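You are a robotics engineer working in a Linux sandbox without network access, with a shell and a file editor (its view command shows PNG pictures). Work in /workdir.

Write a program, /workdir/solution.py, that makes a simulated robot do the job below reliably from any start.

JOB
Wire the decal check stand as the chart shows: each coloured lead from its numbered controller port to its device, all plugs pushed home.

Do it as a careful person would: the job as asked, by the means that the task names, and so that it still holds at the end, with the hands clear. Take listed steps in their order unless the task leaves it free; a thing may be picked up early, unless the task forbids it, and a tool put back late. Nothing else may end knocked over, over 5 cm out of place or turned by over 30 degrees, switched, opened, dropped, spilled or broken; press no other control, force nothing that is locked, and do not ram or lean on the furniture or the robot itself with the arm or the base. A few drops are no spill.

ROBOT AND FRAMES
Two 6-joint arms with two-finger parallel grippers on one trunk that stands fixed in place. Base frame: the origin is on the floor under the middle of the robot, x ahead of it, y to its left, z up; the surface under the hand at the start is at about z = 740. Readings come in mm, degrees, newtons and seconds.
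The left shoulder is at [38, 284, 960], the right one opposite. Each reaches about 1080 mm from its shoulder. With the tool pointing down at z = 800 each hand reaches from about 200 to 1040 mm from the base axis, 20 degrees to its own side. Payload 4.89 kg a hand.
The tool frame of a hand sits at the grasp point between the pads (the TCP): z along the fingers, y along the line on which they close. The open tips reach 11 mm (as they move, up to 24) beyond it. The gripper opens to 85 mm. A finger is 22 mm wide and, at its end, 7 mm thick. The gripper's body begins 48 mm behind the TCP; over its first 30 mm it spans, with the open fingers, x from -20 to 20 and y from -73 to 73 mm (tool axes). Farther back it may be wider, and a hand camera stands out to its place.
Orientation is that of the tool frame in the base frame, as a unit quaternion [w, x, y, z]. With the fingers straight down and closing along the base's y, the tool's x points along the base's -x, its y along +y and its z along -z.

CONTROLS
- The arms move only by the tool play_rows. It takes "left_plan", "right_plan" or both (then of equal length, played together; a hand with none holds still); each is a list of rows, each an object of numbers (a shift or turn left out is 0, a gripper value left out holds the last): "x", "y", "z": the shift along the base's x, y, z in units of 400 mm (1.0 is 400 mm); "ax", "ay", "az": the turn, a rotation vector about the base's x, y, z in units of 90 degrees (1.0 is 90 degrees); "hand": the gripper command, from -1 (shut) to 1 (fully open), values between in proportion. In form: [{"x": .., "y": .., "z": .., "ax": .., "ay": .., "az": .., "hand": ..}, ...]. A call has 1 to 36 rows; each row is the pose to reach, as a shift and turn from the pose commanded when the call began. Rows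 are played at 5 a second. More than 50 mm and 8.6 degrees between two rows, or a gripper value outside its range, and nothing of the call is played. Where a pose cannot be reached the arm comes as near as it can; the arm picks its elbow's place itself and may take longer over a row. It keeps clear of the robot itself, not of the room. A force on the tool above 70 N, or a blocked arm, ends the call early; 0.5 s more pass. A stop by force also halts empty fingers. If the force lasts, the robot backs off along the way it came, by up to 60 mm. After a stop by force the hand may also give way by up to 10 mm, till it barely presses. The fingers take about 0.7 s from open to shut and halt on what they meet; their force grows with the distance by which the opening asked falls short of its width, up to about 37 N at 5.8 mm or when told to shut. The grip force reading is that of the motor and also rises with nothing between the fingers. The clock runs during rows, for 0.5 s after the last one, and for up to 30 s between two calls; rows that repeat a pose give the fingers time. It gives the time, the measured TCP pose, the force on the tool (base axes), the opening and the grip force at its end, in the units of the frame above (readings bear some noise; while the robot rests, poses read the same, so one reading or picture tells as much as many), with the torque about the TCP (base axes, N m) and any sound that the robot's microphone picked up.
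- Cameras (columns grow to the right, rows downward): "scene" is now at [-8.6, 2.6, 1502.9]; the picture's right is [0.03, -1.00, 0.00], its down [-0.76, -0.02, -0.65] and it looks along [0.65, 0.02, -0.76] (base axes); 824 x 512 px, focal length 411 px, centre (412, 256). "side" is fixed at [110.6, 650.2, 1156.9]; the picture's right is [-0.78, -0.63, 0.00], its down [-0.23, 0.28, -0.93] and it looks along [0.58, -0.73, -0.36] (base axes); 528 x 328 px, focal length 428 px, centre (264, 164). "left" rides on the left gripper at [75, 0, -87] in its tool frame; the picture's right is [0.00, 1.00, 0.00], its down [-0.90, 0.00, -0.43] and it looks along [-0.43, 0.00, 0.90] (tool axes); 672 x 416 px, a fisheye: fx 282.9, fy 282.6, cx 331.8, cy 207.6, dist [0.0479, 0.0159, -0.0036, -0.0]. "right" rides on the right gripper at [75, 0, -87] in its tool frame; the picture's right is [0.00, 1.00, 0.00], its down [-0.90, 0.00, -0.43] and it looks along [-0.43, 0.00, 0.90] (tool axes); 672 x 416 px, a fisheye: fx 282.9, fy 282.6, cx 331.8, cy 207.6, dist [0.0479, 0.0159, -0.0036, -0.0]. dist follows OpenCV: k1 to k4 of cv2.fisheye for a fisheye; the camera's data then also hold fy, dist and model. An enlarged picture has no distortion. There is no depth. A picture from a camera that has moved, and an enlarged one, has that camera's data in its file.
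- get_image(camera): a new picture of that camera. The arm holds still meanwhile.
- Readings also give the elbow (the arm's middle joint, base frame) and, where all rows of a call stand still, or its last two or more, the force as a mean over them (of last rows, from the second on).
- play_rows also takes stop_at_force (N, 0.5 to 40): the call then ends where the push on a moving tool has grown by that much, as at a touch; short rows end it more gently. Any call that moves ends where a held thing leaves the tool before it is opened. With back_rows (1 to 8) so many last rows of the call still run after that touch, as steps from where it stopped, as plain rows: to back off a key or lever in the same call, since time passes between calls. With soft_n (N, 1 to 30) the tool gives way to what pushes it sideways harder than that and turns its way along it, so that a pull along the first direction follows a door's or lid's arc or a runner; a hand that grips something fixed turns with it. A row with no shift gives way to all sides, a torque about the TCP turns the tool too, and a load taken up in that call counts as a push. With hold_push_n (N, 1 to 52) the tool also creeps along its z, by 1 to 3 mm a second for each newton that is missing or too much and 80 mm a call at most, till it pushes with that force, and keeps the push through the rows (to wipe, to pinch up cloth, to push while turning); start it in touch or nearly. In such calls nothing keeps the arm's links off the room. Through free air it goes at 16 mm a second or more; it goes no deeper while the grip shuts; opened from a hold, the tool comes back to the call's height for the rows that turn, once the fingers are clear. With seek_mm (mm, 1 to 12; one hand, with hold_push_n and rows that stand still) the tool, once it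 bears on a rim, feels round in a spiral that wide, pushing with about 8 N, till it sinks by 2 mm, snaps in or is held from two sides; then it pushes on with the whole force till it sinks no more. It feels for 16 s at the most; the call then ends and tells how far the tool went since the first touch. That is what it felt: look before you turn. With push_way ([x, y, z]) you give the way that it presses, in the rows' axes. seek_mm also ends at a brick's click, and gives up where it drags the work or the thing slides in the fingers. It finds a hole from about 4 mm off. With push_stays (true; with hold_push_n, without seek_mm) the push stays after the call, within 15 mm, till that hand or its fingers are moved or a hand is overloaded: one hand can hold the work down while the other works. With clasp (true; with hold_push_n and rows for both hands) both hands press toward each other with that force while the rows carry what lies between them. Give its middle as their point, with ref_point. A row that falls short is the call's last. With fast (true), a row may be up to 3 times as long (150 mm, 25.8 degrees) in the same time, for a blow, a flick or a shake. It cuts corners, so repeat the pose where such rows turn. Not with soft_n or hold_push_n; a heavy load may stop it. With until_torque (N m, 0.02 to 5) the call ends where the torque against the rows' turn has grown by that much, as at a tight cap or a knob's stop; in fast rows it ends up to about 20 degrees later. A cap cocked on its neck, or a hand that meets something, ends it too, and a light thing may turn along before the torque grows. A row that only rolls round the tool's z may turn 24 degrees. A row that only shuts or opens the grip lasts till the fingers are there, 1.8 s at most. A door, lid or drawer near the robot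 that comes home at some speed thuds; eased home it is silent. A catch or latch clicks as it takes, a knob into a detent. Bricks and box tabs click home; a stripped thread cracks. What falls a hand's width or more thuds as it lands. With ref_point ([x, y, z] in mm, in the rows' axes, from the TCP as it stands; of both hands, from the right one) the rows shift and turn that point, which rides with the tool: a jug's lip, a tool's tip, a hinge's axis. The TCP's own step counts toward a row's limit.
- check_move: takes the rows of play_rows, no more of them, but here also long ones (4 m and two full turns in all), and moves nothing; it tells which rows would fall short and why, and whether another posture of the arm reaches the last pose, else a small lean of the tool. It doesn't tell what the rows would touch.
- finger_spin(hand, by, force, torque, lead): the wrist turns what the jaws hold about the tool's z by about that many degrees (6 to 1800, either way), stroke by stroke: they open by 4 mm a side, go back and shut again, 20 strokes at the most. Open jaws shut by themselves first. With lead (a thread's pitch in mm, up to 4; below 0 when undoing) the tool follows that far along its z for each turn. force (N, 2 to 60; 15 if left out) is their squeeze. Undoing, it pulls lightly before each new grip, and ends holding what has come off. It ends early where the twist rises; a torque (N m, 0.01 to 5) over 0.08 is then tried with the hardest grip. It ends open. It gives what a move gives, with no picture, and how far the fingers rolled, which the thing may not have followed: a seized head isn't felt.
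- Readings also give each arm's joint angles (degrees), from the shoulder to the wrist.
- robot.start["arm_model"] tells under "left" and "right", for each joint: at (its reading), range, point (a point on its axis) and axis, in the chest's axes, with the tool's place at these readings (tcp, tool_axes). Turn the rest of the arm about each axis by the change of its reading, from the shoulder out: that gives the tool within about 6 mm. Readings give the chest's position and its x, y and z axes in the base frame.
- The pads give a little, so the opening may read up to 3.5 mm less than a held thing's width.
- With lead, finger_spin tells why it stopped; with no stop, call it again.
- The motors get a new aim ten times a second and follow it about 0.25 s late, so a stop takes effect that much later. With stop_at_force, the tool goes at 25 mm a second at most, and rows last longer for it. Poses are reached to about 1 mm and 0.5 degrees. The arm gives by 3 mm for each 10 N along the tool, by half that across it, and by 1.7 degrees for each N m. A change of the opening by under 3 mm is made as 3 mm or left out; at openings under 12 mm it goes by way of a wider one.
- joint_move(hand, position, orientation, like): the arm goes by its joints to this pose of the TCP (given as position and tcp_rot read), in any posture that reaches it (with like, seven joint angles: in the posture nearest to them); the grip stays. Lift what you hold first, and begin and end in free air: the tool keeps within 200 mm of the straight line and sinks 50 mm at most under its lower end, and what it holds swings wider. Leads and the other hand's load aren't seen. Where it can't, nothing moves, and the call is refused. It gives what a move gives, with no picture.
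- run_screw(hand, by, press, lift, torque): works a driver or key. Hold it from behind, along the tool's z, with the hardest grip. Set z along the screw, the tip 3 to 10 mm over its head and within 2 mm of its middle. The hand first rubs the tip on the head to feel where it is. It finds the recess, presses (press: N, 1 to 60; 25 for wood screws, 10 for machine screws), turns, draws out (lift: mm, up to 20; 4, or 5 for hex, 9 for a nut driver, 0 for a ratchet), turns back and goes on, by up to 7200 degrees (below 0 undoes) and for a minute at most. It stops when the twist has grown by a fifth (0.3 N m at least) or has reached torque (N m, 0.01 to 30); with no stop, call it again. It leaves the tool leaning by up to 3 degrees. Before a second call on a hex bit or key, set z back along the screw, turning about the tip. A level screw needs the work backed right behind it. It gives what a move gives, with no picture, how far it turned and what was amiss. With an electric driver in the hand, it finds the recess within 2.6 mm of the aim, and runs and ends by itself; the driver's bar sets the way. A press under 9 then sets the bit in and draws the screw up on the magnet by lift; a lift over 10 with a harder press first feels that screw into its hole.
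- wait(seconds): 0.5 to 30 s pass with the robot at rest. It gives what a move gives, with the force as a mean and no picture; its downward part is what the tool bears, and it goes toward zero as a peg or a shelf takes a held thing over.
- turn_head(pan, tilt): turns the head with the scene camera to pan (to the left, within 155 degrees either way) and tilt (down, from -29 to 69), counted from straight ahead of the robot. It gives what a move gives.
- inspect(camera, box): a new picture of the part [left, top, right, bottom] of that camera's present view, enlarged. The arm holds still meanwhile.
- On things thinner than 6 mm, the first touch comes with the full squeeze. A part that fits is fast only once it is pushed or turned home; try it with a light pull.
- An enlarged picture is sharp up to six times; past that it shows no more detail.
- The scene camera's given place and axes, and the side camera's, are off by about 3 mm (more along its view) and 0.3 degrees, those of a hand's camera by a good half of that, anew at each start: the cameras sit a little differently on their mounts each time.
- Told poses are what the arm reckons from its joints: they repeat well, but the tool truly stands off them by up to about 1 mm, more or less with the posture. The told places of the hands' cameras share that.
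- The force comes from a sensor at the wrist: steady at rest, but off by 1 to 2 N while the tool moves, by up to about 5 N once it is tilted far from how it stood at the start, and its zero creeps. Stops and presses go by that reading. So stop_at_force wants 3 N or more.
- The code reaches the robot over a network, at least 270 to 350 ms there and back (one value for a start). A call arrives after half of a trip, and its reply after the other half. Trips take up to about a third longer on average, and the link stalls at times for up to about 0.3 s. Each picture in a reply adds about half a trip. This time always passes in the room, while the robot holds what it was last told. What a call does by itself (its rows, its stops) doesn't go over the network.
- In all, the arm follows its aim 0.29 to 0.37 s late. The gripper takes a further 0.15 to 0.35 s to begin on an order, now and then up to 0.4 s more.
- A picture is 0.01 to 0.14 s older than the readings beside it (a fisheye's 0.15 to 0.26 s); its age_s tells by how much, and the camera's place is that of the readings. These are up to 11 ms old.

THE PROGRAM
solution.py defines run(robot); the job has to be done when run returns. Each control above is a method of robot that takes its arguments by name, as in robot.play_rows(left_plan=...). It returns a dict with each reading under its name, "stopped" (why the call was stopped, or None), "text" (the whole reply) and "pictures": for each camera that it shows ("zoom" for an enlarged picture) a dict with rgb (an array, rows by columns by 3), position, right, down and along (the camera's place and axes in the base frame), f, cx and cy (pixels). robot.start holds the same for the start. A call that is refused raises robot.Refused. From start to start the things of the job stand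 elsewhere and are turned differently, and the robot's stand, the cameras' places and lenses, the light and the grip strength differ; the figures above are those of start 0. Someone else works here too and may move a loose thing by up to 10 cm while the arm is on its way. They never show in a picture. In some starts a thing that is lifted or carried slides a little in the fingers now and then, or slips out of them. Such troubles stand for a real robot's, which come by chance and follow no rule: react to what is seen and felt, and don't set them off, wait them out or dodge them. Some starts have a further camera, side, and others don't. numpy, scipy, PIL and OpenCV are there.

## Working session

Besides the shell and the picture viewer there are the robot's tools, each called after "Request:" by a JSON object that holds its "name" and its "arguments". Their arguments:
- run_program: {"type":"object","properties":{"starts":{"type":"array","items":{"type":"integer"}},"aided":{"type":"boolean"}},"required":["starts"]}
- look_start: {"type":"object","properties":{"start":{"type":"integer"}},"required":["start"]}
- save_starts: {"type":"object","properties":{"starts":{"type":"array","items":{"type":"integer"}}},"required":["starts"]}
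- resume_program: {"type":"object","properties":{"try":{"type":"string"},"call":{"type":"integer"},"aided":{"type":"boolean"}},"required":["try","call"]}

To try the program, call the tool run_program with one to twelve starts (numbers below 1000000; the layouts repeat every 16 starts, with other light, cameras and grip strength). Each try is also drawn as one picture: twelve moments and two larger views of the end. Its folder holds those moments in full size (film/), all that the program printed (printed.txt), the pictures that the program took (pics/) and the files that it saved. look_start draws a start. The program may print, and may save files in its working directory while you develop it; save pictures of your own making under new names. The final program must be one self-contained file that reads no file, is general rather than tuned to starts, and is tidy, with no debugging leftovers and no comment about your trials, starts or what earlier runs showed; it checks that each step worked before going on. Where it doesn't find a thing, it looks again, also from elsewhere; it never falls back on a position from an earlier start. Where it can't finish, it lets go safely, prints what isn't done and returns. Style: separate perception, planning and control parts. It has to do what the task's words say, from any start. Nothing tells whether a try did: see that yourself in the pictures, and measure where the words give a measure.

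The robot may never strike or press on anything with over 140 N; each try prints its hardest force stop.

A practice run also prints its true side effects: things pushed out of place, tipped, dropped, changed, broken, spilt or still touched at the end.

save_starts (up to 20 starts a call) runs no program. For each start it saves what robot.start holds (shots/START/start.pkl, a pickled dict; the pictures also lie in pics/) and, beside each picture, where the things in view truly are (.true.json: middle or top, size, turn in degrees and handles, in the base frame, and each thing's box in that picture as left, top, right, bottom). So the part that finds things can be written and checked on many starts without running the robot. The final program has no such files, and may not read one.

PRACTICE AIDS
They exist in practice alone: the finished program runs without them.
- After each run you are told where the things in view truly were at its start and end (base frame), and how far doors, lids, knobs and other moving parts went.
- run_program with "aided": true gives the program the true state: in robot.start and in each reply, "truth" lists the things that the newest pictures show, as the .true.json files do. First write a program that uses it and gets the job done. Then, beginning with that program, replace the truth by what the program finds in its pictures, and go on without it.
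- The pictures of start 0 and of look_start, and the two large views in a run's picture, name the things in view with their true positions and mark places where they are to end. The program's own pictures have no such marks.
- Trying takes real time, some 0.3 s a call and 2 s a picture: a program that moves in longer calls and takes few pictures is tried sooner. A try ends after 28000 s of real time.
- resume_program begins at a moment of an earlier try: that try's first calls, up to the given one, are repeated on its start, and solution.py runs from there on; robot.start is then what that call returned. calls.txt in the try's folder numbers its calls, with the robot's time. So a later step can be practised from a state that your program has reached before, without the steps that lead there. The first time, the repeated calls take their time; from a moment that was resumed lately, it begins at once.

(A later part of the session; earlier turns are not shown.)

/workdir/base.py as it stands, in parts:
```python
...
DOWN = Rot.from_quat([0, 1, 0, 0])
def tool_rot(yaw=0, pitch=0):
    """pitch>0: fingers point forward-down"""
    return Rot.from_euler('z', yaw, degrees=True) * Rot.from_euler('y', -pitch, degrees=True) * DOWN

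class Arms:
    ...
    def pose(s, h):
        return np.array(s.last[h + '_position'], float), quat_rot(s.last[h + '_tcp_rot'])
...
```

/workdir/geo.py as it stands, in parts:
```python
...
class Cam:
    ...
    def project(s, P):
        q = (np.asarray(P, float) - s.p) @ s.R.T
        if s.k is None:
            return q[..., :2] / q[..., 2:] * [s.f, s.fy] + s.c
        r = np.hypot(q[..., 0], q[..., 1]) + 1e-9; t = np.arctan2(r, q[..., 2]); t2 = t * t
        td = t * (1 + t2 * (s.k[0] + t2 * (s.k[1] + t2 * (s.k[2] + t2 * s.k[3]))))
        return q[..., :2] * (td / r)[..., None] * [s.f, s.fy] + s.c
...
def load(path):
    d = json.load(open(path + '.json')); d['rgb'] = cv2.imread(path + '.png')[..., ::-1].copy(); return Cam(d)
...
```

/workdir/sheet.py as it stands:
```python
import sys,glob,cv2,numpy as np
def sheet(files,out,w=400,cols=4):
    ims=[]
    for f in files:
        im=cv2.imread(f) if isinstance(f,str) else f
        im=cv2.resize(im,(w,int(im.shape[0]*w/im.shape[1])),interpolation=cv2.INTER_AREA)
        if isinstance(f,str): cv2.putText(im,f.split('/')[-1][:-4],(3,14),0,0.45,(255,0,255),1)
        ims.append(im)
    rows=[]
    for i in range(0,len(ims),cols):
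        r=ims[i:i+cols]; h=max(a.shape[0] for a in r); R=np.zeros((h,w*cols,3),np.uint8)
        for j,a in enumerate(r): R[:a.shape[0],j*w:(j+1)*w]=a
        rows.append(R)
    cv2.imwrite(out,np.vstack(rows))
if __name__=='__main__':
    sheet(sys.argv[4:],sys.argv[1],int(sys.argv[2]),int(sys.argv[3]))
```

View /workdir/v/a.png

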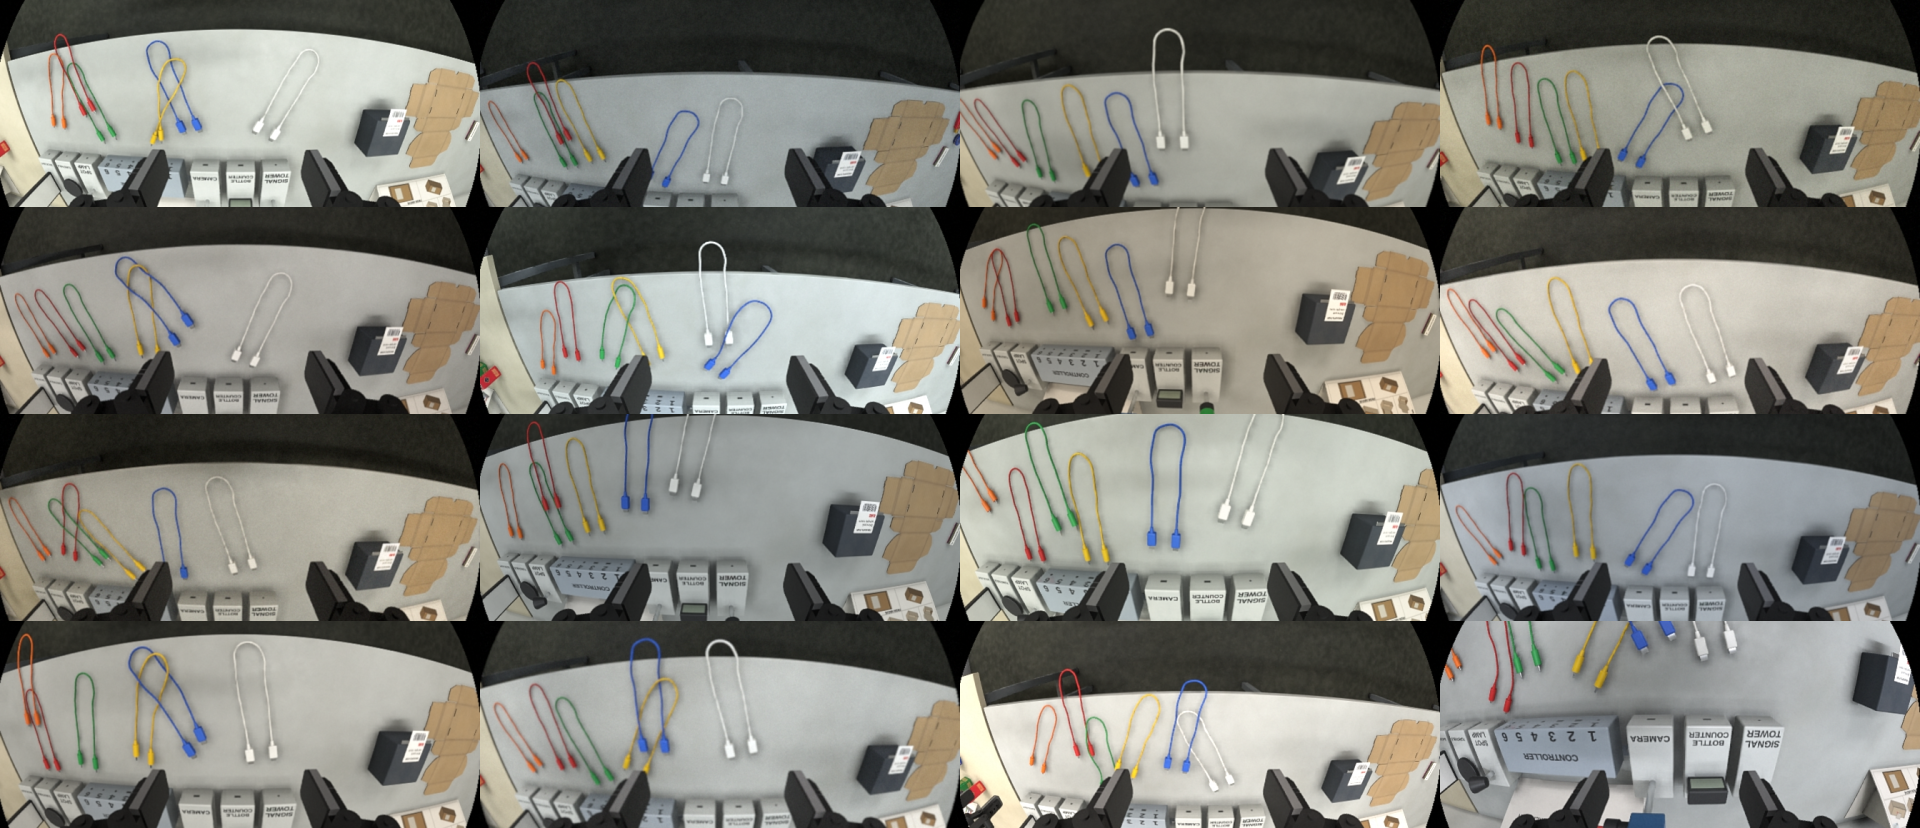

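View /workdir/v/b.png

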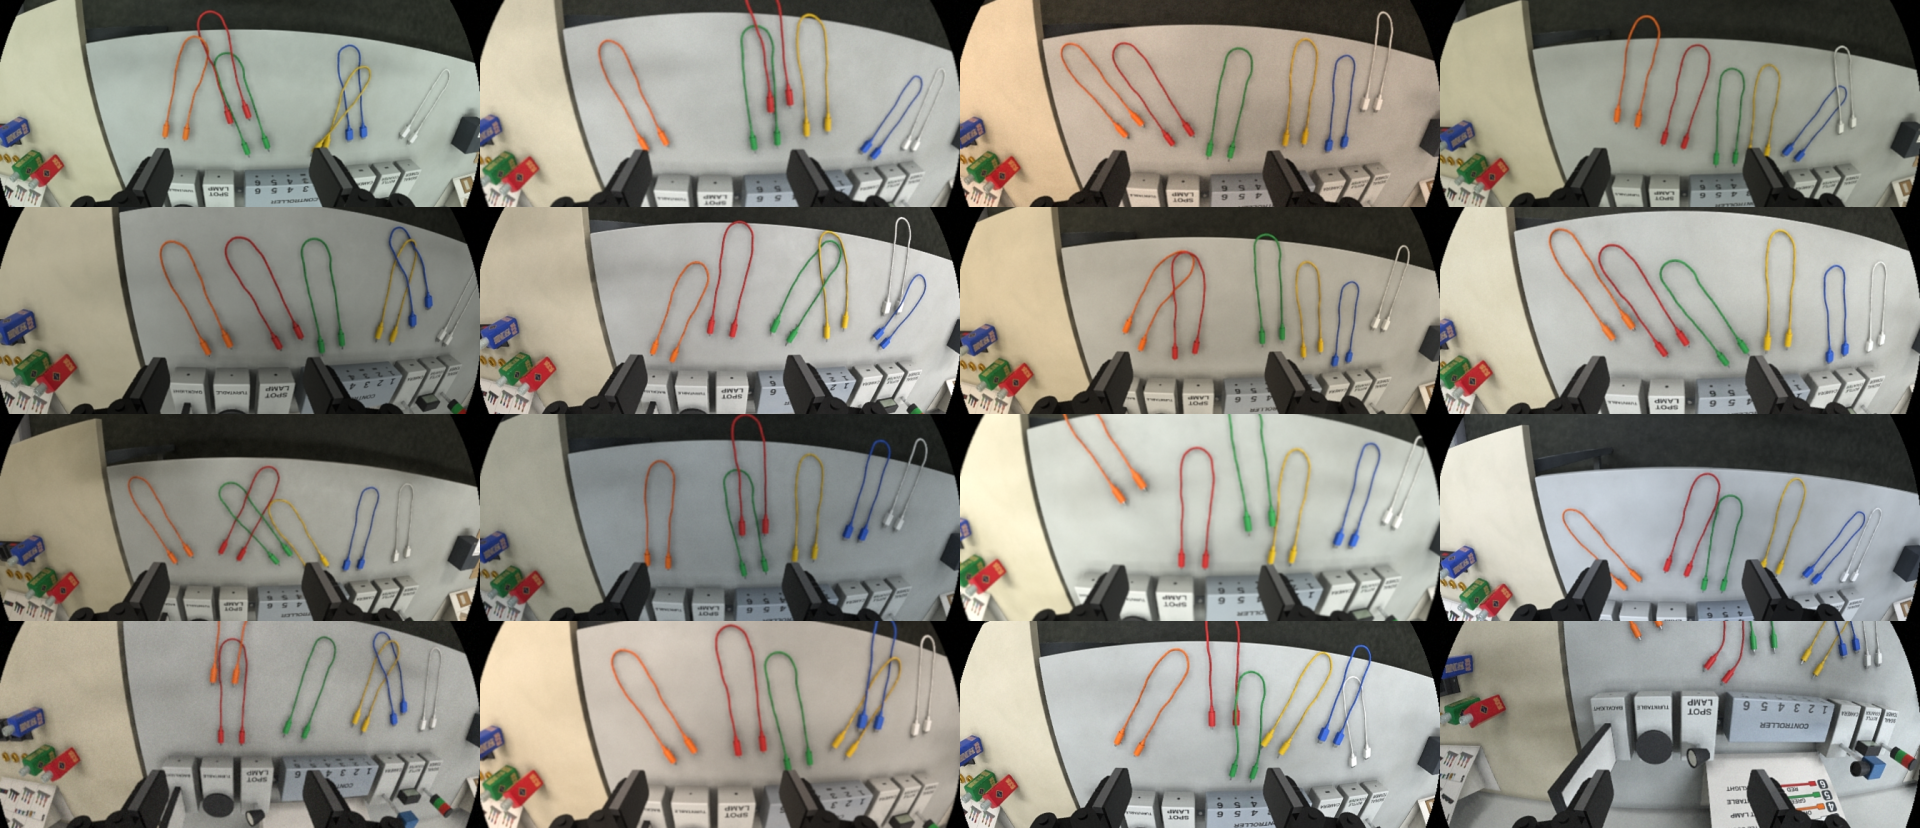

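```bash
cd /workdir; cat > t1.py <<'EOF'
from geo import *
from sheet import sheet
def top_view(cam, xr, yr, z, res):
    xs=np.arange(xr[0],xr[1],res); ys=np.arange(yr[0],yr[1],res)
    G=np.stack(np.broadcast_arrays(xs[:,None],ys[None,:],z),-1).astype(float)
    uv=cam.project(G).astype(np.float32)
    return cv2.remap(cam.rgb,uv[...,0],uv[...,1],cv2.INTER_LINEAR),G
out=[]
for s in range(16):
    cam=load(f'shots/{s}/pics/000_scene')
    im,G=top_view(cam,(350,1250),(-700,700),790,5)
    f=cv2.GaussianBlur(im.astype(np.float32),(0,0),1)+1
    L=f.mean(2); blue=(f[...,2]-f[...,0])/(f[...,2]+f[...,0])
    ok=L>0.6*np.percentile(L,75)
    b0=np.median(blue[ok]); d=blue-b0
    m=(ok&(d>0.035)&(d<0.17)).astype(np.float32)
    sc=cv2.blur(m,(46,18))-0.8*cv2.blur(m,(110,60))
    i=np.unravel_index(sc.argmax(),sc.shape); print(s,G[i],sc[i],d[i],b0)
    v=im[...,::-1].copy(); v[m>0]=(255,0,255); cv2.circle(v,i[::-1],4,(0,255,0),-1); out.append(v[::-1,::-1].copy())
sheet(out,'v/a.png',420,4)
EOF
python3 t1.py
```

```text
0 [845. -75. 790.] 0.82715154 0.052287415 -0.008116543
1 [ 950. -150.  790.] 0.8311603 0.05640436 0.021888481
2 [ 940. -185.  790.] 0.82848483 0.056894444 -0.060776968
3 [ 900. -125.  790.] 0.8335757 0.05927948 -0.0343173
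4 [960.   0. 790.] 0.8424374 0.059136797 0.046742093
5 [955. -45. 790.] 0.78860605 0.053061415 0.035726022
6 [905.  -5. 790.] 0.800736 0.059021894 -0.056199104
7 [895. -75. 790.] 0.809697 0.058660947 -0.026222408
8 [905.  20. 790.] 0.79879665 0.06710138 -0.042445086
9 [855.   5. 790.] 0.81175756 0.0615098 0.02543148
10 [840. -80. 790.] 0.8361212 0.053978182 0.050043277
11 [ 920. -185.  790.] 0.7889697 0.05855445 0.017635671
12 [845.  30. 790.] 0.81733334 0.0600424 -0.049183734
13 [ 900. -175.  790.] 0.8070303 0.056023594 -0.028494406
14 [960. -30. 790.] 0.8027879 0.05487367 0.0023030029
15 [ 650. -135.  790.] 0.84656304 0.069718204 -0.02129338
```

View /workdir/v/a.png

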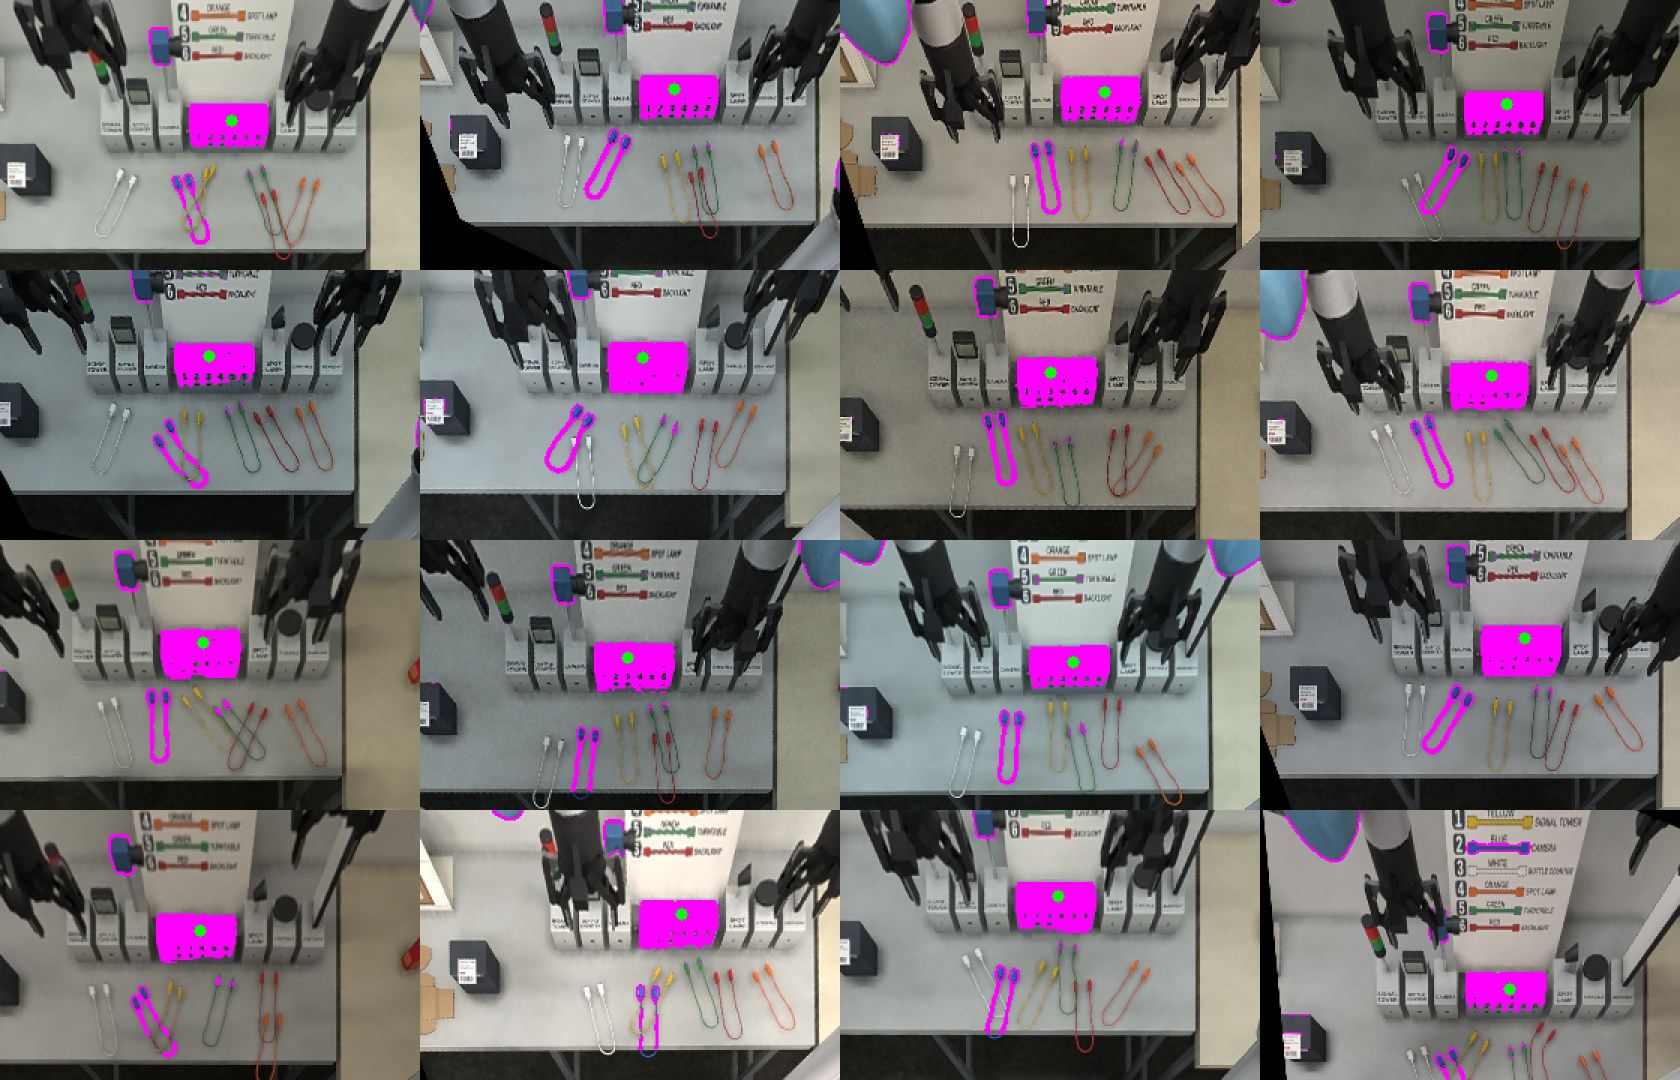

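```bash
cd /workdir; cat > ex.py <<'EOF'
import json
def top_view(cam, xr, yr, z, res):
    xs=np.arange(xr[0],xr[1],res); ys=np.arange(yr[0],yr[1],res)
    G=np.stack(np.broadcast_arrays(xs[:,None],ys[None,:],z),-1).astype(float)
    uv=cam.project(G).astype(np.float32)
    return cv2.remap(cam.rgb,uv[...,0],uv[...,1],cv2.INTER_LINEAR),G
def both(A,T):
    n=1;D={}
    for h,(p,R) in T.items():
        p0,R0=A.cmd[h]; D[h]=(np.array(p)-p0,(R*R0.inv()).as_rotvec(degrees=True))
        n=int(max(n,np.ceil(np.linalg.norm(D[h][0])/48),np.ceil(np.linalg.norm(D[h][1])/8.3)))
    plans={h+'_plan':[dict(zip(['x','y','z','ax','ay','az'],map(float,np.r_[d/400,rv/90]*min(i,n)/n))) for i in range(1,n+2)] for h,(d,rv) in D.items()}
    A.last=A.r.play_rows(**plans)
    for h,(p,R) in T.items(): A.cmd[h]=(np.array(p,float),R)
    print(A.last['time'],A.last['stopped'],[np.round(A.pose(h)[0]-A.cmd[h][0],1) for h in T])
def zoom(robot,cam,pts,name='scene'):
    uv=cam.project(np.array(pts)); lo=np.maximum(uv.min(0),0); hi=np.minimum(uv.max(0),[824,512])
    return robot.inspect(camera=name,box=[int(lo[0]),int(lo[1]),int(hi[0]),int(hi[1])])
def run(robot):
    A = Arms(robot)
    both(A,{'left':([300,620,1120],DOWN),'right':([300,-620,1120],DOWN)})
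    r=robot.turn_head(pan=-5,tilt=47); print(r['time'])
    cam=Cam(robot.get_image(camera='scene')['pictures']['scene'])
    im,G=top_view(cam,(350,1250),(-700,700),790,5)
    f=cv2.GaussianBlur(im.astype(np.float32),(0,0),1)+1
    L=f.mean(2); blue=(f[...,2]-f[...,0])/(f[...,2]+f[...,0])
    ok=L>0.6*np.percentile(L,75)
    d=blue-np.median(blue[ok])
    m=(ok&(d>0.035)&(d<0.17)).astype(np.float32)
    sc=cv2.blur(m,(52,22))-0.8*cv2.blur(m,(110,60))
    c=G[np.unravel_index(sc.argmax(),sc.shape)]; print(c)
    box=lambda x0,x1,y0,y1,z0,z1:[[c[0]+x,c[1]+y,z] for x in (x0,x1) for y in (y0,y1) for z in (z0,z1)]
    zoom(robot,cam,box(-70,30,-170,170,740,800))
    zoom(robot,cam,box(-70,30,130,460,740,800))
    zoom(robot,cam,box(-70,30,-460,-130,740,800))
    zoom(robot,cam,box(80,200,-190,190,820,1090))
    r=zoom(robot,cam,box(-300,-40,-480,480,740,750))
    T=robot.start['truth']; json.dump(T,open('truth.json','w'))
    R=tool_rot(0,30); off=R.apply([75,0,-87])
    P=np.array([c[0]-45,c[1],770])
    at=lambda y:(P+[-170,y,125]-off,R)
    both(A,{'left':at(290),'right':at(-60)})
    robot.get_image(camera='left');robot.get_image(camera='right')
    both(A,{'left':at(60),'right':at(-290)})
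    robot.get_image(camera='left');robot.get_image(camera='right')
    def over(name):
        t=[t for t in T if t['name']==name][0]; yaw=(t['yaw']+180)%180-90
        R=tool_rot(yaw,-5); a=np.array([np.cos(np.radians(yaw)),np.sin(np.radians(yaw)),0])
        return np.array(t['centre'])-25*a+[0,0,190]-R.apply([75,0,-87]),R
    both(A,{'left':over('white plug'),'right':over('orange plug')})
    robot.get_image(camera='left');robot.get_image(camera='right')
    robot.inspect(camera='left',box=[222,30,442,250])
EOF
cat geo.py base.py ex.py > solution.py
```

```text
(no output)
```

Request:
{"name": "run_program", "arguments": {"starts": [1,2,4,5,8,9,12,13,14,15], "aided": true}}

```text
start 1: the program ran to its end; ended at 22 s after 18 calls; force stops 0; side effects: none; picture: runs/006_start1/film.png
truly, at the start (base frame, mm): yellow lead middle [631.0, -179.0, 743.0]; yellow plug middle [752.0, -125.0, 747.0], turned -77.0 degrees; yellow plug middle [764.0, -174.0, 747.0], turned -77.0 degrees; white lead middle [691.0, 211.0, 743.0]; white plug middle [823.0, 215.0, 747.0], turned -99.0 degrees; white plug middle [814.0, 165.0, 747.0], turned -99.0 degrees; blue lead middle [713.0, 91.0, 743.0]; blue plug middle [838.0, 53.0, 747.0], turned -118.0 degrees; blue plug middle [815.0, 9.0, 747.0], turned -118.0 degrees; orange lead middle [670.0, -539.0, 743.0]; orange plug middle [783.0, -472.0, 747.0], turned -70.0 degrees; orange plug middle [800.0, -520.0, 747.0], turned -70.0 degrees; green lead middle [661.0, -283.0, 743.0]; green plug middle [785.0, -236.0, 747.0], turned -80.0 degrees; green plug middle [796.0, -285.0, 747.0], turned -77.0 degrees; red lead middle [576.0, -271.0, 743.0]
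truly, at the end (base frame, mm): yellow lead middle [631.0, -179.0, 743.0]; yellow plug middle [752.0, -125.0, 747.0], turned -77.0 degrees; yellow plug middle [764.0, -174.0, 747.0], turned -77.0 degrees; white lead middle [691.0, 211.0, 743.0]; white plug middle [823.0, 215.0, 747.0], turned -99.0 degrees; white plug middle [814.0, 165.0, 747.0], turned -99.0 degrees; blue lead middle [713.0, 91.0, 743.0]; blue plug middle [838.0, 53.0, 747.0], turned -118.0 degrees; blue plug middle [815.0, 9.0, 747.0], turned -118.0 degrees; orange lead middle [670.0, -539.0, 743.0]; orange plug middle [783.0, -472.0, 747.0], turned -70.0 degrees; orange plug middle [800.0, -520.0, 747.0], turned -70.0 degrees; green lead middle [661.0, -283.0, 743.0]; green plug middle [785.0, -236.0, 747.0], turned -80.0 degrees; green plug middle [796.0, -285.0, 747.0], turned -77.0 degrees; red lead middle [576.0, -271.0, 743.0]
3.3 None [array([-0.3,  0.2, -0.2]), array([0.4, 0.1, 0.2])]
4.9
[ 940. -160.  790.]
12.7 None [array([-0.1, -1. ,  0. ]), array([ 0.3,  0.4, -0.1])]
16.2 None [array([-0.3, -0.6,  0. ]), array([ 0.2, -0.4,  0. ])]
19.9 None [array([-0.1, -0. ,  0.2]), array([0.1, 0.1, 0.1])]

start 2: the program ran to its end; ended at 20 s after 18 calls; force stops 0; side effects: none; picture: runs/006_start2/film.png
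truly, at the start (base frame, mm): yellow lead middle [652.0, -111.0, 743.0]; yellow plug middle [781.0, -77.0, 747.0], turned -86.0 degrees; yellow plug middle [784.0, -128.0, 747.0], turned -86.0 degrees; white lead middle [559.0, 104.0, 740.0]; white plug middle [687.0, 130.0, 747.0], turned -89.0 degrees; white plug middle [688.0, 80.0, 747.0], turned -89.0 degrees; blue lead middle [673.0, 4.0, 743.0]; blue plug middle [795.0, 51.0, 747.0], turned -80.0 degrees; blue plug middle [804.0, 2.0, 747.0], turned -80.0 degrees; orange lead middle [643.0, -556.0, 743.0]; orange plug middle [733.0, -460.0, 747.0], turned -54.0 degrees; orange plug middle [762.0, -501.0, 747.0], turned -54.0 degrees; green lead middle [682.0, -263.0, 743.0]; green plug middle [816.0, -255.0, 747.0], turned -97.0 degrees; green plug middle [809.0, -305.0, 747.0], turned -97.0 degrees; red lead middle [657.0, -438.0, 743.0]
truly, at the end (base frame, mm): yellow lead middle [652.0, -111.0, 743.0]; yellow plug middle [781.0, -77.0, 747.0], turned -86.0 degrees; yellow plug middle [784.0, -128.0, 747.0], turned -86.0 degrees; white lead middle [559.0, 104.0, 740.0]; white plug middle [687.0, 130.0, 747.0], turned -89.0 degrees; white plug middle [688.0, 80.0, 747.0], turned -89.0 degrees; blue lead middle [673.0, 4.0, 743.0]; blue plug middle [795.0, 51.0, 747.0], turned -80.0 degrees; blue plug middle [804.0, 2.0, 747.0], turned -80.0 degrees; orange lead middle [643.0, -556.0, 743.0]; orange plug middle [733.0, -460.0, 747.0], turned -54.0 degrees; orange plug middle [762.0, -501.0, 747.0], turned -54.0 degrees; green lead middle [682.0, -263.0, 743.0]; green plug middle [816.0, -255.0, 747.0], turned -97.0 degrees; green plug middle [809.0, -305.0, 747.0], turned -97.0 degrees; red lead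 middle [657.0, -438.0, 743.0]
3.5 None [array([-0.5, -0.5,  0.1]), array([-0.1,  0.6,  0.2])]
4.9
[ 940. -170.  790.]
12.2 None [array([-0.6, -0.1,  0.6]), array([ 0. ,  0.4, -0.6])]
15.2 None [array([-0.1, -0.4,  0.1]), array([ 0.3,  0.5, -0.1])]
18.7 None [array([-0.3,  0.3,  0.7]), array([ 0.3,  0.2, -0.2])]

start 4: the program ran to its end; ended at 23 s after 18 calls; force stops 0; side effects: none; picture: runs/006_start4/film.png
truly, at the start (base frame, mm): yellow lead middle [670.0, 65.0, 744.0]; yellow plug middle [806.0, 86.0, 747.0], turned -92.0 degrees; yellow plug middle [796.0, 35.0, 747.0], turned -90.0 degrees; white lead middle [694.0, 361.0, 743.0]; white plug middle [823.0, 338.0, 747.0], turned -111.0 degrees; white plug middle [805.0, 291.0, 747.0], turned -111.0 degrees; blue lead middle [633.0, 82.0, 745.0]; blue plug middle [710.0, 176.0, 747.0], turned -60.0 degrees; blue plug middle [762.0, 137.0, 747.0], turned -64.0 degrees; orange lead middle [699.0, -390.0, 743.0]; orange plug middle [809.0, -319.0, 747.0], turned -68.0 degrees; orange plug middle [828.0, -366.0, 747.0], turned -68.0 degrees; green lead middle [697.0, -133.0, 743.0]; green plug middle [812.0, -66.0, 747.0], turned -70.0 degrees; green plug middle [829.0, -113.0, 747.0], turned -70.0 degrees; red lead middle [692.0, -258.0, 743.0]
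truly, at the end (base frame, mm): yellow lead middle [670.0, 65.0, 744.0]; yellow plug middle [806.0, 86.0, 747.0], turned -92.0 degrees; yellow plug middle [796.0, 35.0, 747.0], turned -90.0 degrees; white lead middle [694.0, 361.0, 743.0]; white plug middle [823.0, 338.0, 747.0], turned -111.0 degrees; white plug middle [805.0, 291.0, 747.0], turned -111.0 degrees; blue lead middle [633.0, 82.0, 745.0]; blue plug middle [710.0, 176.0, 747.0], turned -60.0 degrees; blue plug middle [762.0, 137.0, 747.0], turned -64.0 degrees; orange lead middle [699.0, -390.0, 743.0]; orange plug middle [809.0, -319.0, 747.0], turned -68.0 degrees; orange plug middle [828.0, -366.0, 747.0], turned -68.0 degrees; green lead middle [697.0, -133.0, 743.0]; green plug middle [812.0, -66.0, 747.0], turned -70.0 degrees; green plug middle [829.0, -113.0, 747.0], turned -70.0 degrees; red lead middle [692.0, -258.0, 743.0]
3.2 None [array([-0.5, -0.3,  0. ]), array([-0.2,  0.6, -0.1])]
4.7
[950. -15. 790.]
13.5 None [array([-0.2,  0.2,  0.1]), array([-0.4, -0.2,  0.3])]
16.9 None [array([-0.1,  0. , -0.2]), array([ 0.1, -0.7, -0.1])]
21.2 None [array([-0. , -0.5, -0.3]), array([-0.3,  0.2, -0.1])]

start 5: the program ran to its end; ended at 20 s after 18 calls; force stops 0; side effects: none; picture: runs/006_start5/film.png
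truly, at the start (base frame, mm): yellow lead middle [635.0, -47.0, 744.0]; yellow plug middle [747.0, 8.0, 747.0], turned -83.0 degrees; yellow plug middle [775.0, -37.0, 747.0], turned -76.0 degrees; white lead middle [573.0, 148.0, 742.0]; white plug middle [699.0, 184.0, 747.0], turned -85.0 degrees; white plug middle [704.0, 134.0, 747.0], turned -85.0 degrees; blue lead middle [688.0, 221.0, 746.0]; blue plug middle [811.0, 176.0, 747.0], turned -127.0 degrees; blue plug middle [781.0, 136.0, 747.0], turned -127.0 degrees; orange lead middle [709.0, -371.0, 743.0]; orange plug middle [836.0, -403.0, 747.0], turned -115.0 degrees; orange plug middle [815.0, -448.0, 747.0], turned -115.0 degrees; green lead middle [653.0, -97.0, 744.0]; green plug middle [785.0, -128.0, 747.0], turned -115.0 degrees; green plug middle [759.0, -172.0, 747.0], turned -106.0 degrees; red lead middle [636.0, -268.0, 743.0]
truly, at the end (base frame, mm): yellow lead middle [635.0, -47.0, 744.0]; yellow plug middle [747.0, 8.0, 747.0], turned -83.0 degrees; yellow plug middle [775.0, -37.0, 747.0], turned -76.0 degrees; white lead middle [573.0, 148.0, 742.0]; white plug middle [699.0, 184.0, 747.0], turned -85.0 degrees; white plug middle [704.0, 134.0, 747.0], turned -85.0 degrees; blue lead middle [688.0, 221.0, 746.0]; blue plug middle [811.0, 176.0, 747.0], turned -127.0 degrees; blue plug middle [781.0, 136.0, 747.0], turned -127.0 degrees; orange lead middle [709.0, -371.0, 743.0]; orange plug middle [836.0, -403.0, 747.0], turned -115.0 degrees; orange plug middle [815.0, -448.0, 747.0], turned -115.0 degrees; green lead middle [653.0, -97.0, 744.0]; green plug middle [785.0, -128.0, 747.0], turned -115.0 degrees; green plug middle [759.0, -172.0, 747.0], turned -106.0 degrees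; red lead middle [636.0, -268.0, 743.0]
3.3 None [array([-0.1, -0.2,  0. ]), array([ 0.2,  0.6, -0.2])]
4.6
[950. -60. 790.]
12.1 None [array([-0.4,  0.4, -0.5]), array([-0.5,  0.3, -0.1])]
15.2 None [array([-0.5, -0.2, -0.1]), array([0. , 0. , 0.2])]
18.5 None [array([-0.4,  0.3, -0.2]), array([-0.2,  0.4, -0.5])]

start 8: the program ran to its end; ended at 22 s after 18 calls; force stops 0; side effects: none; picture: runs/006_start8/film.png
truly, at the start (base frame, mm): yellow lead middle [665.0, -17.0, 743.0]; yellow plug middle [754.0, 83.0, 747.0], turned -52.0 degrees; yellow plug middle [784.0, 43.0, 747.0], turned -53.0 degrees; white lead middle [617.0, 322.0, 743.0]; white plug middle [734.0, 382.0, 747.0], turned -74.0 degrees; white plug middle [748.0, 334.0, 747.0], turned -74.0 degrees; blue lead middle [638.0, 179.0, 743.0]; blue plug middle [767.0, 205.0, 747.0], turned -89.0 degrees; blue plug middle [767.0, 155.0, 747.0], turned -89.0 degrees; orange lead middle [612.0, -358.0, 743.0]; orange plug middle [717.0, -279.0, 747.0], turned -64.0 degrees; orange plug middle [739.0, -324.0, 747.0], turned -64.0 degrees; green lead middle [629.0, -126.0, 745.0]; green plug middle [719.0, -27.0, 747.0], turned -52.0 degrees; green plug middle [743.0, -60.0, 747.0], turned -50.0 degrees; red lead middle [600.0, -115.0, 744.0]
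truly, at the end (base frame, mm): yellow lead middle [665.0, -17.0, 743.0]; yellow plug middle [754.0, 83.0, 747.0], turned -52.0 degrees; yellow plug middle [784.0, 43.0, 747.0], turned -53.0 degrees; white lead middle [617.0, 322.0, 743.0]; white plug middle [734.0, 382.0, 747.0], turned -74.0 degrees; white plug middle [748.0, 334.0, 747.0], turned -74.0 degrees; blue lead middle [638.0, 179.0, 743.0]; blue plug middle [767.0, 205.0, 747.0], turned -89.0 degrees; blue plug middle [767.0, 155.0, 747.0], turned -89.0 degrees; orange lead middle [612.0, -358.0, 743.0]; orange plug middle [717.0, -279.0, 747.0], turned -64.0 degrees; orange plug middle [739.0, -324.0, 747.0], turned -64.0 degrees; green lead middle [629.0, -126.0, 745.0]; green plug middle [719.0, -27.0, 747.0], turned -52.0 degrees; green plug middle [743.0, -60.0, 747.0], turned -50.0 degrees; red lead middle [600.0, -115.0, 744.0]
3.3 None [array([-0.1, -0.3,  0.2]), array([0.3, 0.1, 0.5])]
4.7
[895.  30. 790.]
12.8 None [array([-0.3,  0. , -0.6]), array([-0.7,  0. , -0.1])]
16.0 None [array([0. , 0.1, 0. ]), array([0. , 0. , 0.1])]
19.7 None [array([ 0. ,  0.3, -0.1]), array([-0.3,  0.3,  0.6])]

start 9: the program ran to its end; ended at 20 s after 18 calls; force stops 0; side effects: none; picture: runs/006_start9/film.png
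truly, at the start (base frame, mm): yellow lead middle [555.0, -3.0, 743.0]; yellow plug middle [683.0, 36.0, 747.0], turned -84.0 degrees; yellow plug middle [688.0, -14.0, 747.0], turned -84.0 degrees; white lead middle [472.0, 291.0, 742.0]; white plug middle [602.0, 284.0, 747.0], turned -104.0 degrees; white plug middle [590.0, 236.0, 747.0], turned -104.0 degrees; blue lead middle [502.0, 157.0, 743.0]; blue plug middle [632.0, 164.0, 747.0], turned -98.0 degrees; blue plug middle [626.0, 115.0, 747.0], turned -98.0 degrees; orange lead middle [574.0, -315.0, 743.0]; orange plug middle [705.0, -307.0, 747.0], turned -98.0 degrees; orange plug middle [698.0, -357.0, 747.0], turned -98.0 degrees; green lead middle [594.0, -141.0, 743.0]; green plug middle [716.0, -84.0, 747.0], turned -74.0 degrees; green plug middle [727.0, -134.0, 747.0], turned -75.0 degrees; red lead middle [488.0, -132.0, 743.0]
truly, at the end (base frame, mm): yellow lead middle [555.0, -3.0, 743.0]; yellow plug middle [683.0, 36.0, 747.0], turned -84.0 degrees; yellow plug middle [688.0, -14.0, 747.0], turned -84.0 degrees; white lead middle [472.0, 291.0, 742.0]; white plug middle [602.0, 284.0, 747.0], turned -104.0 degrees; white plug middle [590.0, 236.0, 747.0], turned -104.0 degrees; blue lead middle [502.0, 157.0, 743.0]; blue plug middle [632.0, 164.0, 747.0], turned -98.0 degrees; blue plug middle [626.0, 115.0, 747.0], turned -98.0 degrees; orange lead middle [574.0, -315.0, 743.0]; orange plug middle [705.0, -307.0, 747.0], turned -98.0 degrees; orange plug middle [698.0, -357.0, 747.0], turned -98.0 degrees; green lead middle [594.0, -141.0, 743.0]; green plug middle [716.0, -84.0, 747.0], turned -74.0 degrees; green plug middle [727.0, -134.0, 747.0], turned -75.0 degrees; red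 lead middle [488.0, -132.0, 743.0]
3.2 None [array([-0.1,  0.5, -0.3]), array([ 0. ,  0. , -0.1])]
4.7
[855. -15. 790.]
11.9 None [array([-0.8,  0.1, -0.2]), array([0. , 0.2, 0.2])]
15.0 None [array([-0.1, -0.5,  0.2]), array([0.1, 0.1, 0.2])]
18.2 None [array([0.5, 0.8, 0.1]), array([-0.5, -0.1,  0. ])]

start 12: the program ran to its end; ended at 23 s after 18 calls; force stops 0; side effects: none; picture: runs/006_start12/film.png
truly, at the start (base frame, mm): yellow lead middle [562.0, 140.0, 744.0]; yellow plug middle [698.0, 122.0, 747.0], turned -101.0 degrees; yellow plug middle [678.0, 89.0, 747.0], turned -100.0 degrees; white lead middle [554.0, 349.0, 743.0]; white plug middle [677.0, 395.0, 747.0], turned -81.0 degrees; white plug middle [685.0, 346.0, 747.0], turned -81.0 degrees; blue lead middle [542.0, 170.0, 744.0]; blue plug middle [637.0, 243.0, 747.0], turned -71.0 degrees; blue plug middle [674.0, 216.0, 747.0], turned -64.0 degrees; orange lead middle [458.0, -221.0, 740.0]; orange plug middle [587.0, -215.0, 747.0], turned -99.0 degrees; orange plug middle [584.0, -263.0, 747.0], turned -98.0 degrees; green lead middle [586.0, -37.0, 743.0]; green plug middle [719.0, -45.0, 747.0], turned -104.0 degrees; green plug middle [707.0, -94.0, 747.0], turned -104.0 degrees; red lead middle [601.0, -222.0, 743.0]
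truly, at the end (base frame, mm): yellow lead middle [562.0, 140.0, 744.0]; yellow plug middle [698.0, 122.0, 747.0], turned -101.0 degrees; yellow plug middle [678.0, 89.0, 747.0], turned -100.0 degrees; white lead middle [554.0, 349.0, 743.0]; white plug middle [677.0, 395.0, 747.0], turned -81.0 degrees; white plug middle [685.0, 346.0, 747.0], turned -81.0 degrees; blue lead middle [542.0, 170.0, 744.0]; blue plug middle [637.0, 243.0, 747.0], turned -71.0 degrees; blue plug middle [674.0, 216.0, 747.0], turned -64.0 degrees; orange lead middle [458.0, -221.0, 740.0]; orange plug middle [587.0, -215.0, 747.0], turned -99.0 degrees; orange plug middle [584.0, -263.0, 747.0], turned -98.0 degrees; green lead middle [586.0, -37.0, 743.0]; green plug middle [719.0, -45.0, 747.0], turned -104.0 degrees; green plug middle [707.0, -94.0, 747.0], turned -104.0 degrees; red lead middle [601.0, -222.0, 743.0]
3.3 None [array([-0.6, -0.1, -0.2]), array([ 0. ,  0.4, -0.1])]
4.8
[850.  50. 790.]
12.6 None [array([-0.2, -0.2,  0.3]), array([-0.4,  0. , -0.3])]
16.9 None [array([-0.3,  1.5, -0.1]), array([ 0.2,  0.8, -0.4])]
21.5 None [array([0.6, 0.1, 0.4]), array([0.7, 0.3, 0.1])]

start 13: the program ran to its end; ended at 20 s after 18 calls; force stops 0; side effects: none; picture: runs/006_start13/film.png
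truly, at the start (base frame, mm): yellow lead middle [620.0, -68.0, 743.0]; yellow plug middle [748.0, -104.0, 747.0], turned -117.0 degrees; yellow plug middle [725.0, -149.0, 747.0], turned -117.0 degrees; white lead middle [558.0, 89.0, 743.0]; white plug middle [677.0, 143.0, 747.0], turned -76.0 degrees; white plug middle [689.0, 95.0, 747.0], turned -76.0 degrees; blue lead middle [548.0, -73.0, 743.0]; blue plug middle [677.0, -47.0, 747.0], turned -90.0 degrees; blue plug middle [676.0, -97.0, 747.0], turned -87.0 degrees; orange lead middle [631.0, -540.0, 743.0]; orange plug middle [732.0, -456.0, 747.0], turned -62.0 degrees; orange plug middle [756.0, -501.0, 747.0], turned -62.0 degrees; green lead middle [649.0, -275.0, 743.0]; green plug middle [765.0, -209.0, 747.0], turned -71.0 degrees; green plug middle [781.0, -256.0, 747.0], turned -71.0 degrees; red lead middle [606.0, -366.0, 743.0]
truly, at the end (base frame, mm): yellow lead middle [620.0, -68.0, 743.0]; yellow plug middle [748.0, -104.0, 747.0], turned -117.0 degrees; yellow plug middle [725.0, -149.0, 747.0], turned -117.0 degrees; white lead middle [558.0, 89.0, 743.0]; white plug middle [677.0, 143.0, 747.0], turned -76.0 degrees; white plug middle [689.0, 95.0, 747.0], turned -76.0 degrees; blue lead middle [548.0, -73.0, 743.0]; blue plug middle [677.0, -47.0, 747.0], turned -90.0 degrees; blue plug middle [676.0, -97.0, 747.0], turned -87.0 degrees; orange lead middle [631.0, -540.0, 743.0]; orange plug middle [732.0, -456.0, 747.0], turned -62.0 degrees; orange plug middle [756.0, -501.0, 747.0], turned -62.0 degrees; green lead middle [649.0, -275.0, 743.0]; green plug middle [765.0, -209.0, 747.0], turned -71.0 degrees; green plug middle [781.0, -256.0, 747.0], turned -71.0 degrees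; red lead middle [606.0, -366.0, 743.0]
3.6 None [array([ 0.1,  0. , -0.3]), array([-0.5,  0.2, -0.6])]
5.1
[ 890. -160.  790.]
12.1 None [array([-0.8, -0.5, -0.2]), array([-0.5, -0.2, -0.2])]
15.3 None [array([-0.5, -0.3,  0.3]), array([-0.6, -0.7, -0.4])]
18.5 None [array([0.4, 0.3, 0.5]), array([-0.3,  0.2,  0. ])]

start 14: the program ran to its end; ended at 20 s after 18 calls; force stops 0; side effects: none; picture: runs/006_start14/film.png
truly, at the start (base frame, mm): yellow lead middle [635.0, 57.0, 743.0]; yellow plug middle [764.0, 25.0, 747.0], turned -115.0 degrees; yellow plug middle [743.0, -21.0, 747.0], turned -115.0 degrees; white lead middle [676.0, 210.0, 743.0]; white plug middle [779.0, 290.0, 747.0], turned -65.0 degrees; white plug middle [803.0, 246.0, 747.0], turned -63.0 degrees; blue lead middle [607.0, 176.0, 744.0]; blue plug middle [737.0, 171.0, 747.0], turned -102.0 degrees; blue plug middle [727.0, 122.0, 747.0], turned -102.0 degrees; orange lead middle [642.0, -250.0, 743.0]; orange plug middle [764.0, -298.0, 747.0], turned -123.0 degrees; orange plug middle [736.0, -340.0, 747.0], turned -123.0 degrees; green lead middle [695.0, -64.0, 746.0]; green plug middle [828.0, -39.0, 747.0], turned -99.0 degrees; green plug middle [821.0, -89.0, 747.0], turned -99.0 degrees; red lead middle [565.0, -123.0, 741.0]
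truly, at the end (base frame, mm): yellow lead middle [635.0, 57.0, 743.0]; yellow plug middle [764.0, 25.0, 747.0], turned -115.0 degrees; yellow plug middle [743.0, -21.0, 747.0], turned -115.0 degrees; white lead middle [676.0, 210.0, 743.0]; white plug middle [779.0, 290.0, 747.0], turned -65.0 degrees; white plug middle [803.0, 246.0, 747.0], turned -63.0 degrees; blue lead middle [607.0, 176.0, 744.0]; blue plug middle [737.0, 171.0, 747.0], turned -102.0 degrees; blue plug middle [727.0, 122.0, 747.0], turned -102.0 degrees; orange lead middle [642.0, -250.0, 743.0]; orange plug middle [764.0, -298.0, 747.0], turned -123.0 degrees; orange plug middle [736.0, -340.0, 747.0], turned -123.0 degrees; green lead middle [695.0, -64.0, 746.0]; green plug middle [828.0, -39.0, 747.0], turned -99.0 degrees; green plug middle [821.0, -89.0, 747.0], turned -99.0 degrees; red lead middle [565.0, -123.0, 741.0]
3.4 None [array([ 0. ,  0.1, -0.1]), array([ 0.3,  0.7, -0.2])]
4.8
[955. -20. 790.]
12.0 None [array([-0.5, -0.4, -0.4]), array([-0.4,  0.8,  0.3])]
15.2 None [array([-0.3, -0.2, -0.3]), array([ 0.1,  0.9, -0.3])]
18.4 None [array([-0.4,  0.5, -0.1]), array([0.1, 0.4, 0.6])]

start 15: the program ran to its end; ended at 20 s after 18 calls; force stops 0; side effects: none; picture: runs/006_start15/film.png
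truly, at the start (base frame, mm): yellow lead middle [388.0, 28.0, 743.0]; yellow plug middle [516.0, -16.0, 747.0], turned -120.0 degrees; yellow plug middle [486.0, -58.0, 747.0], turned -118.0 degrees; white lead middle [333.0, 145.0, 743.0]; white plug middle [449.0, 206.0, 747.0], turned -73.0 degrees; white plug middle [463.0, 158.0, 747.0], turned -73.0 degrees; blue lead middle [325.0, 24.0, 744.0]; blue plug middle [430.0, 102.0, 747.0], turned -65.0 degrees; blue plug middle [452.0, 57.0, 747.0], turned -65.0 degrees; orange lead middle [324.0, -480.0, 743.0]; orange plug middle [430.0, -402.0, 747.0], turned -65.0 degrees; orange plug middle [451.0, -448.0, 747.0], turned -65.0 degrees; green lead middle [339.0, -192.0, 743.0]; green plug middle [465.0, -146.0, 747.0], turned -81.0 degrees; green plug middle [473.0, -195.0, 747.0], turned -81.0 degrees; red lead middle [416.0, -244.0, 743.0]
truly, at the end (base frame, mm): yellow lead middle [388.0, 28.0, 743.0]; yellow plug middle [516.0, -16.0, 747.0], turned -120.0 degrees; yellow plug middle [486.0, -58.0, 747.0], turned -118.0 degrees; white lead middle [333.0, 145.0, 743.0]; white plug middle [449.0, 206.0, 747.0], turned -73.0 degrees; white plug middle [463.0, 158.0, 747.0], turned -73.0 degrees; blue lead middle [325.0, 24.0, 744.0]; blue plug middle [430.0, 102.0, 747.0], turned -65.0 degrees; blue plug middle [452.0, 57.0, 747.0], turned -65.0 degrees; orange lead middle [324.0, -480.0, 743.0]; orange plug middle [430.0, -402.0, 747.0], turned -65.0 degrees; orange plug middle [451.0, -448.0, 747.0], turned -65.0 degrees; green lead middle [339.0, -192.0, 743.0]; green plug middle [465.0, -146.0, 747.0], turned -81.0 degrees; green plug middle [473.0, -195.0, 747.0], turned -81.0 degrees; red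 lead middle [416.0, -244.0, 743.0]
3.4 None [array([-0.4, -0.3, -0.5]), array([-0.3,  0.5, -0.5])]
5.0
[ 650. -115.  790.]
11.5 None [array([-0.3,  0.1, -0.5]), array([-0.4,  0.1, -0.5])]
14.6 None [array([-0.3, -0.3, -0.9]), array([-0.5,  0.4,  0. ])]
17.9 None [array([-0.2, -0.4,  0.1]), array([0. , 0.1, 0.2])]
```

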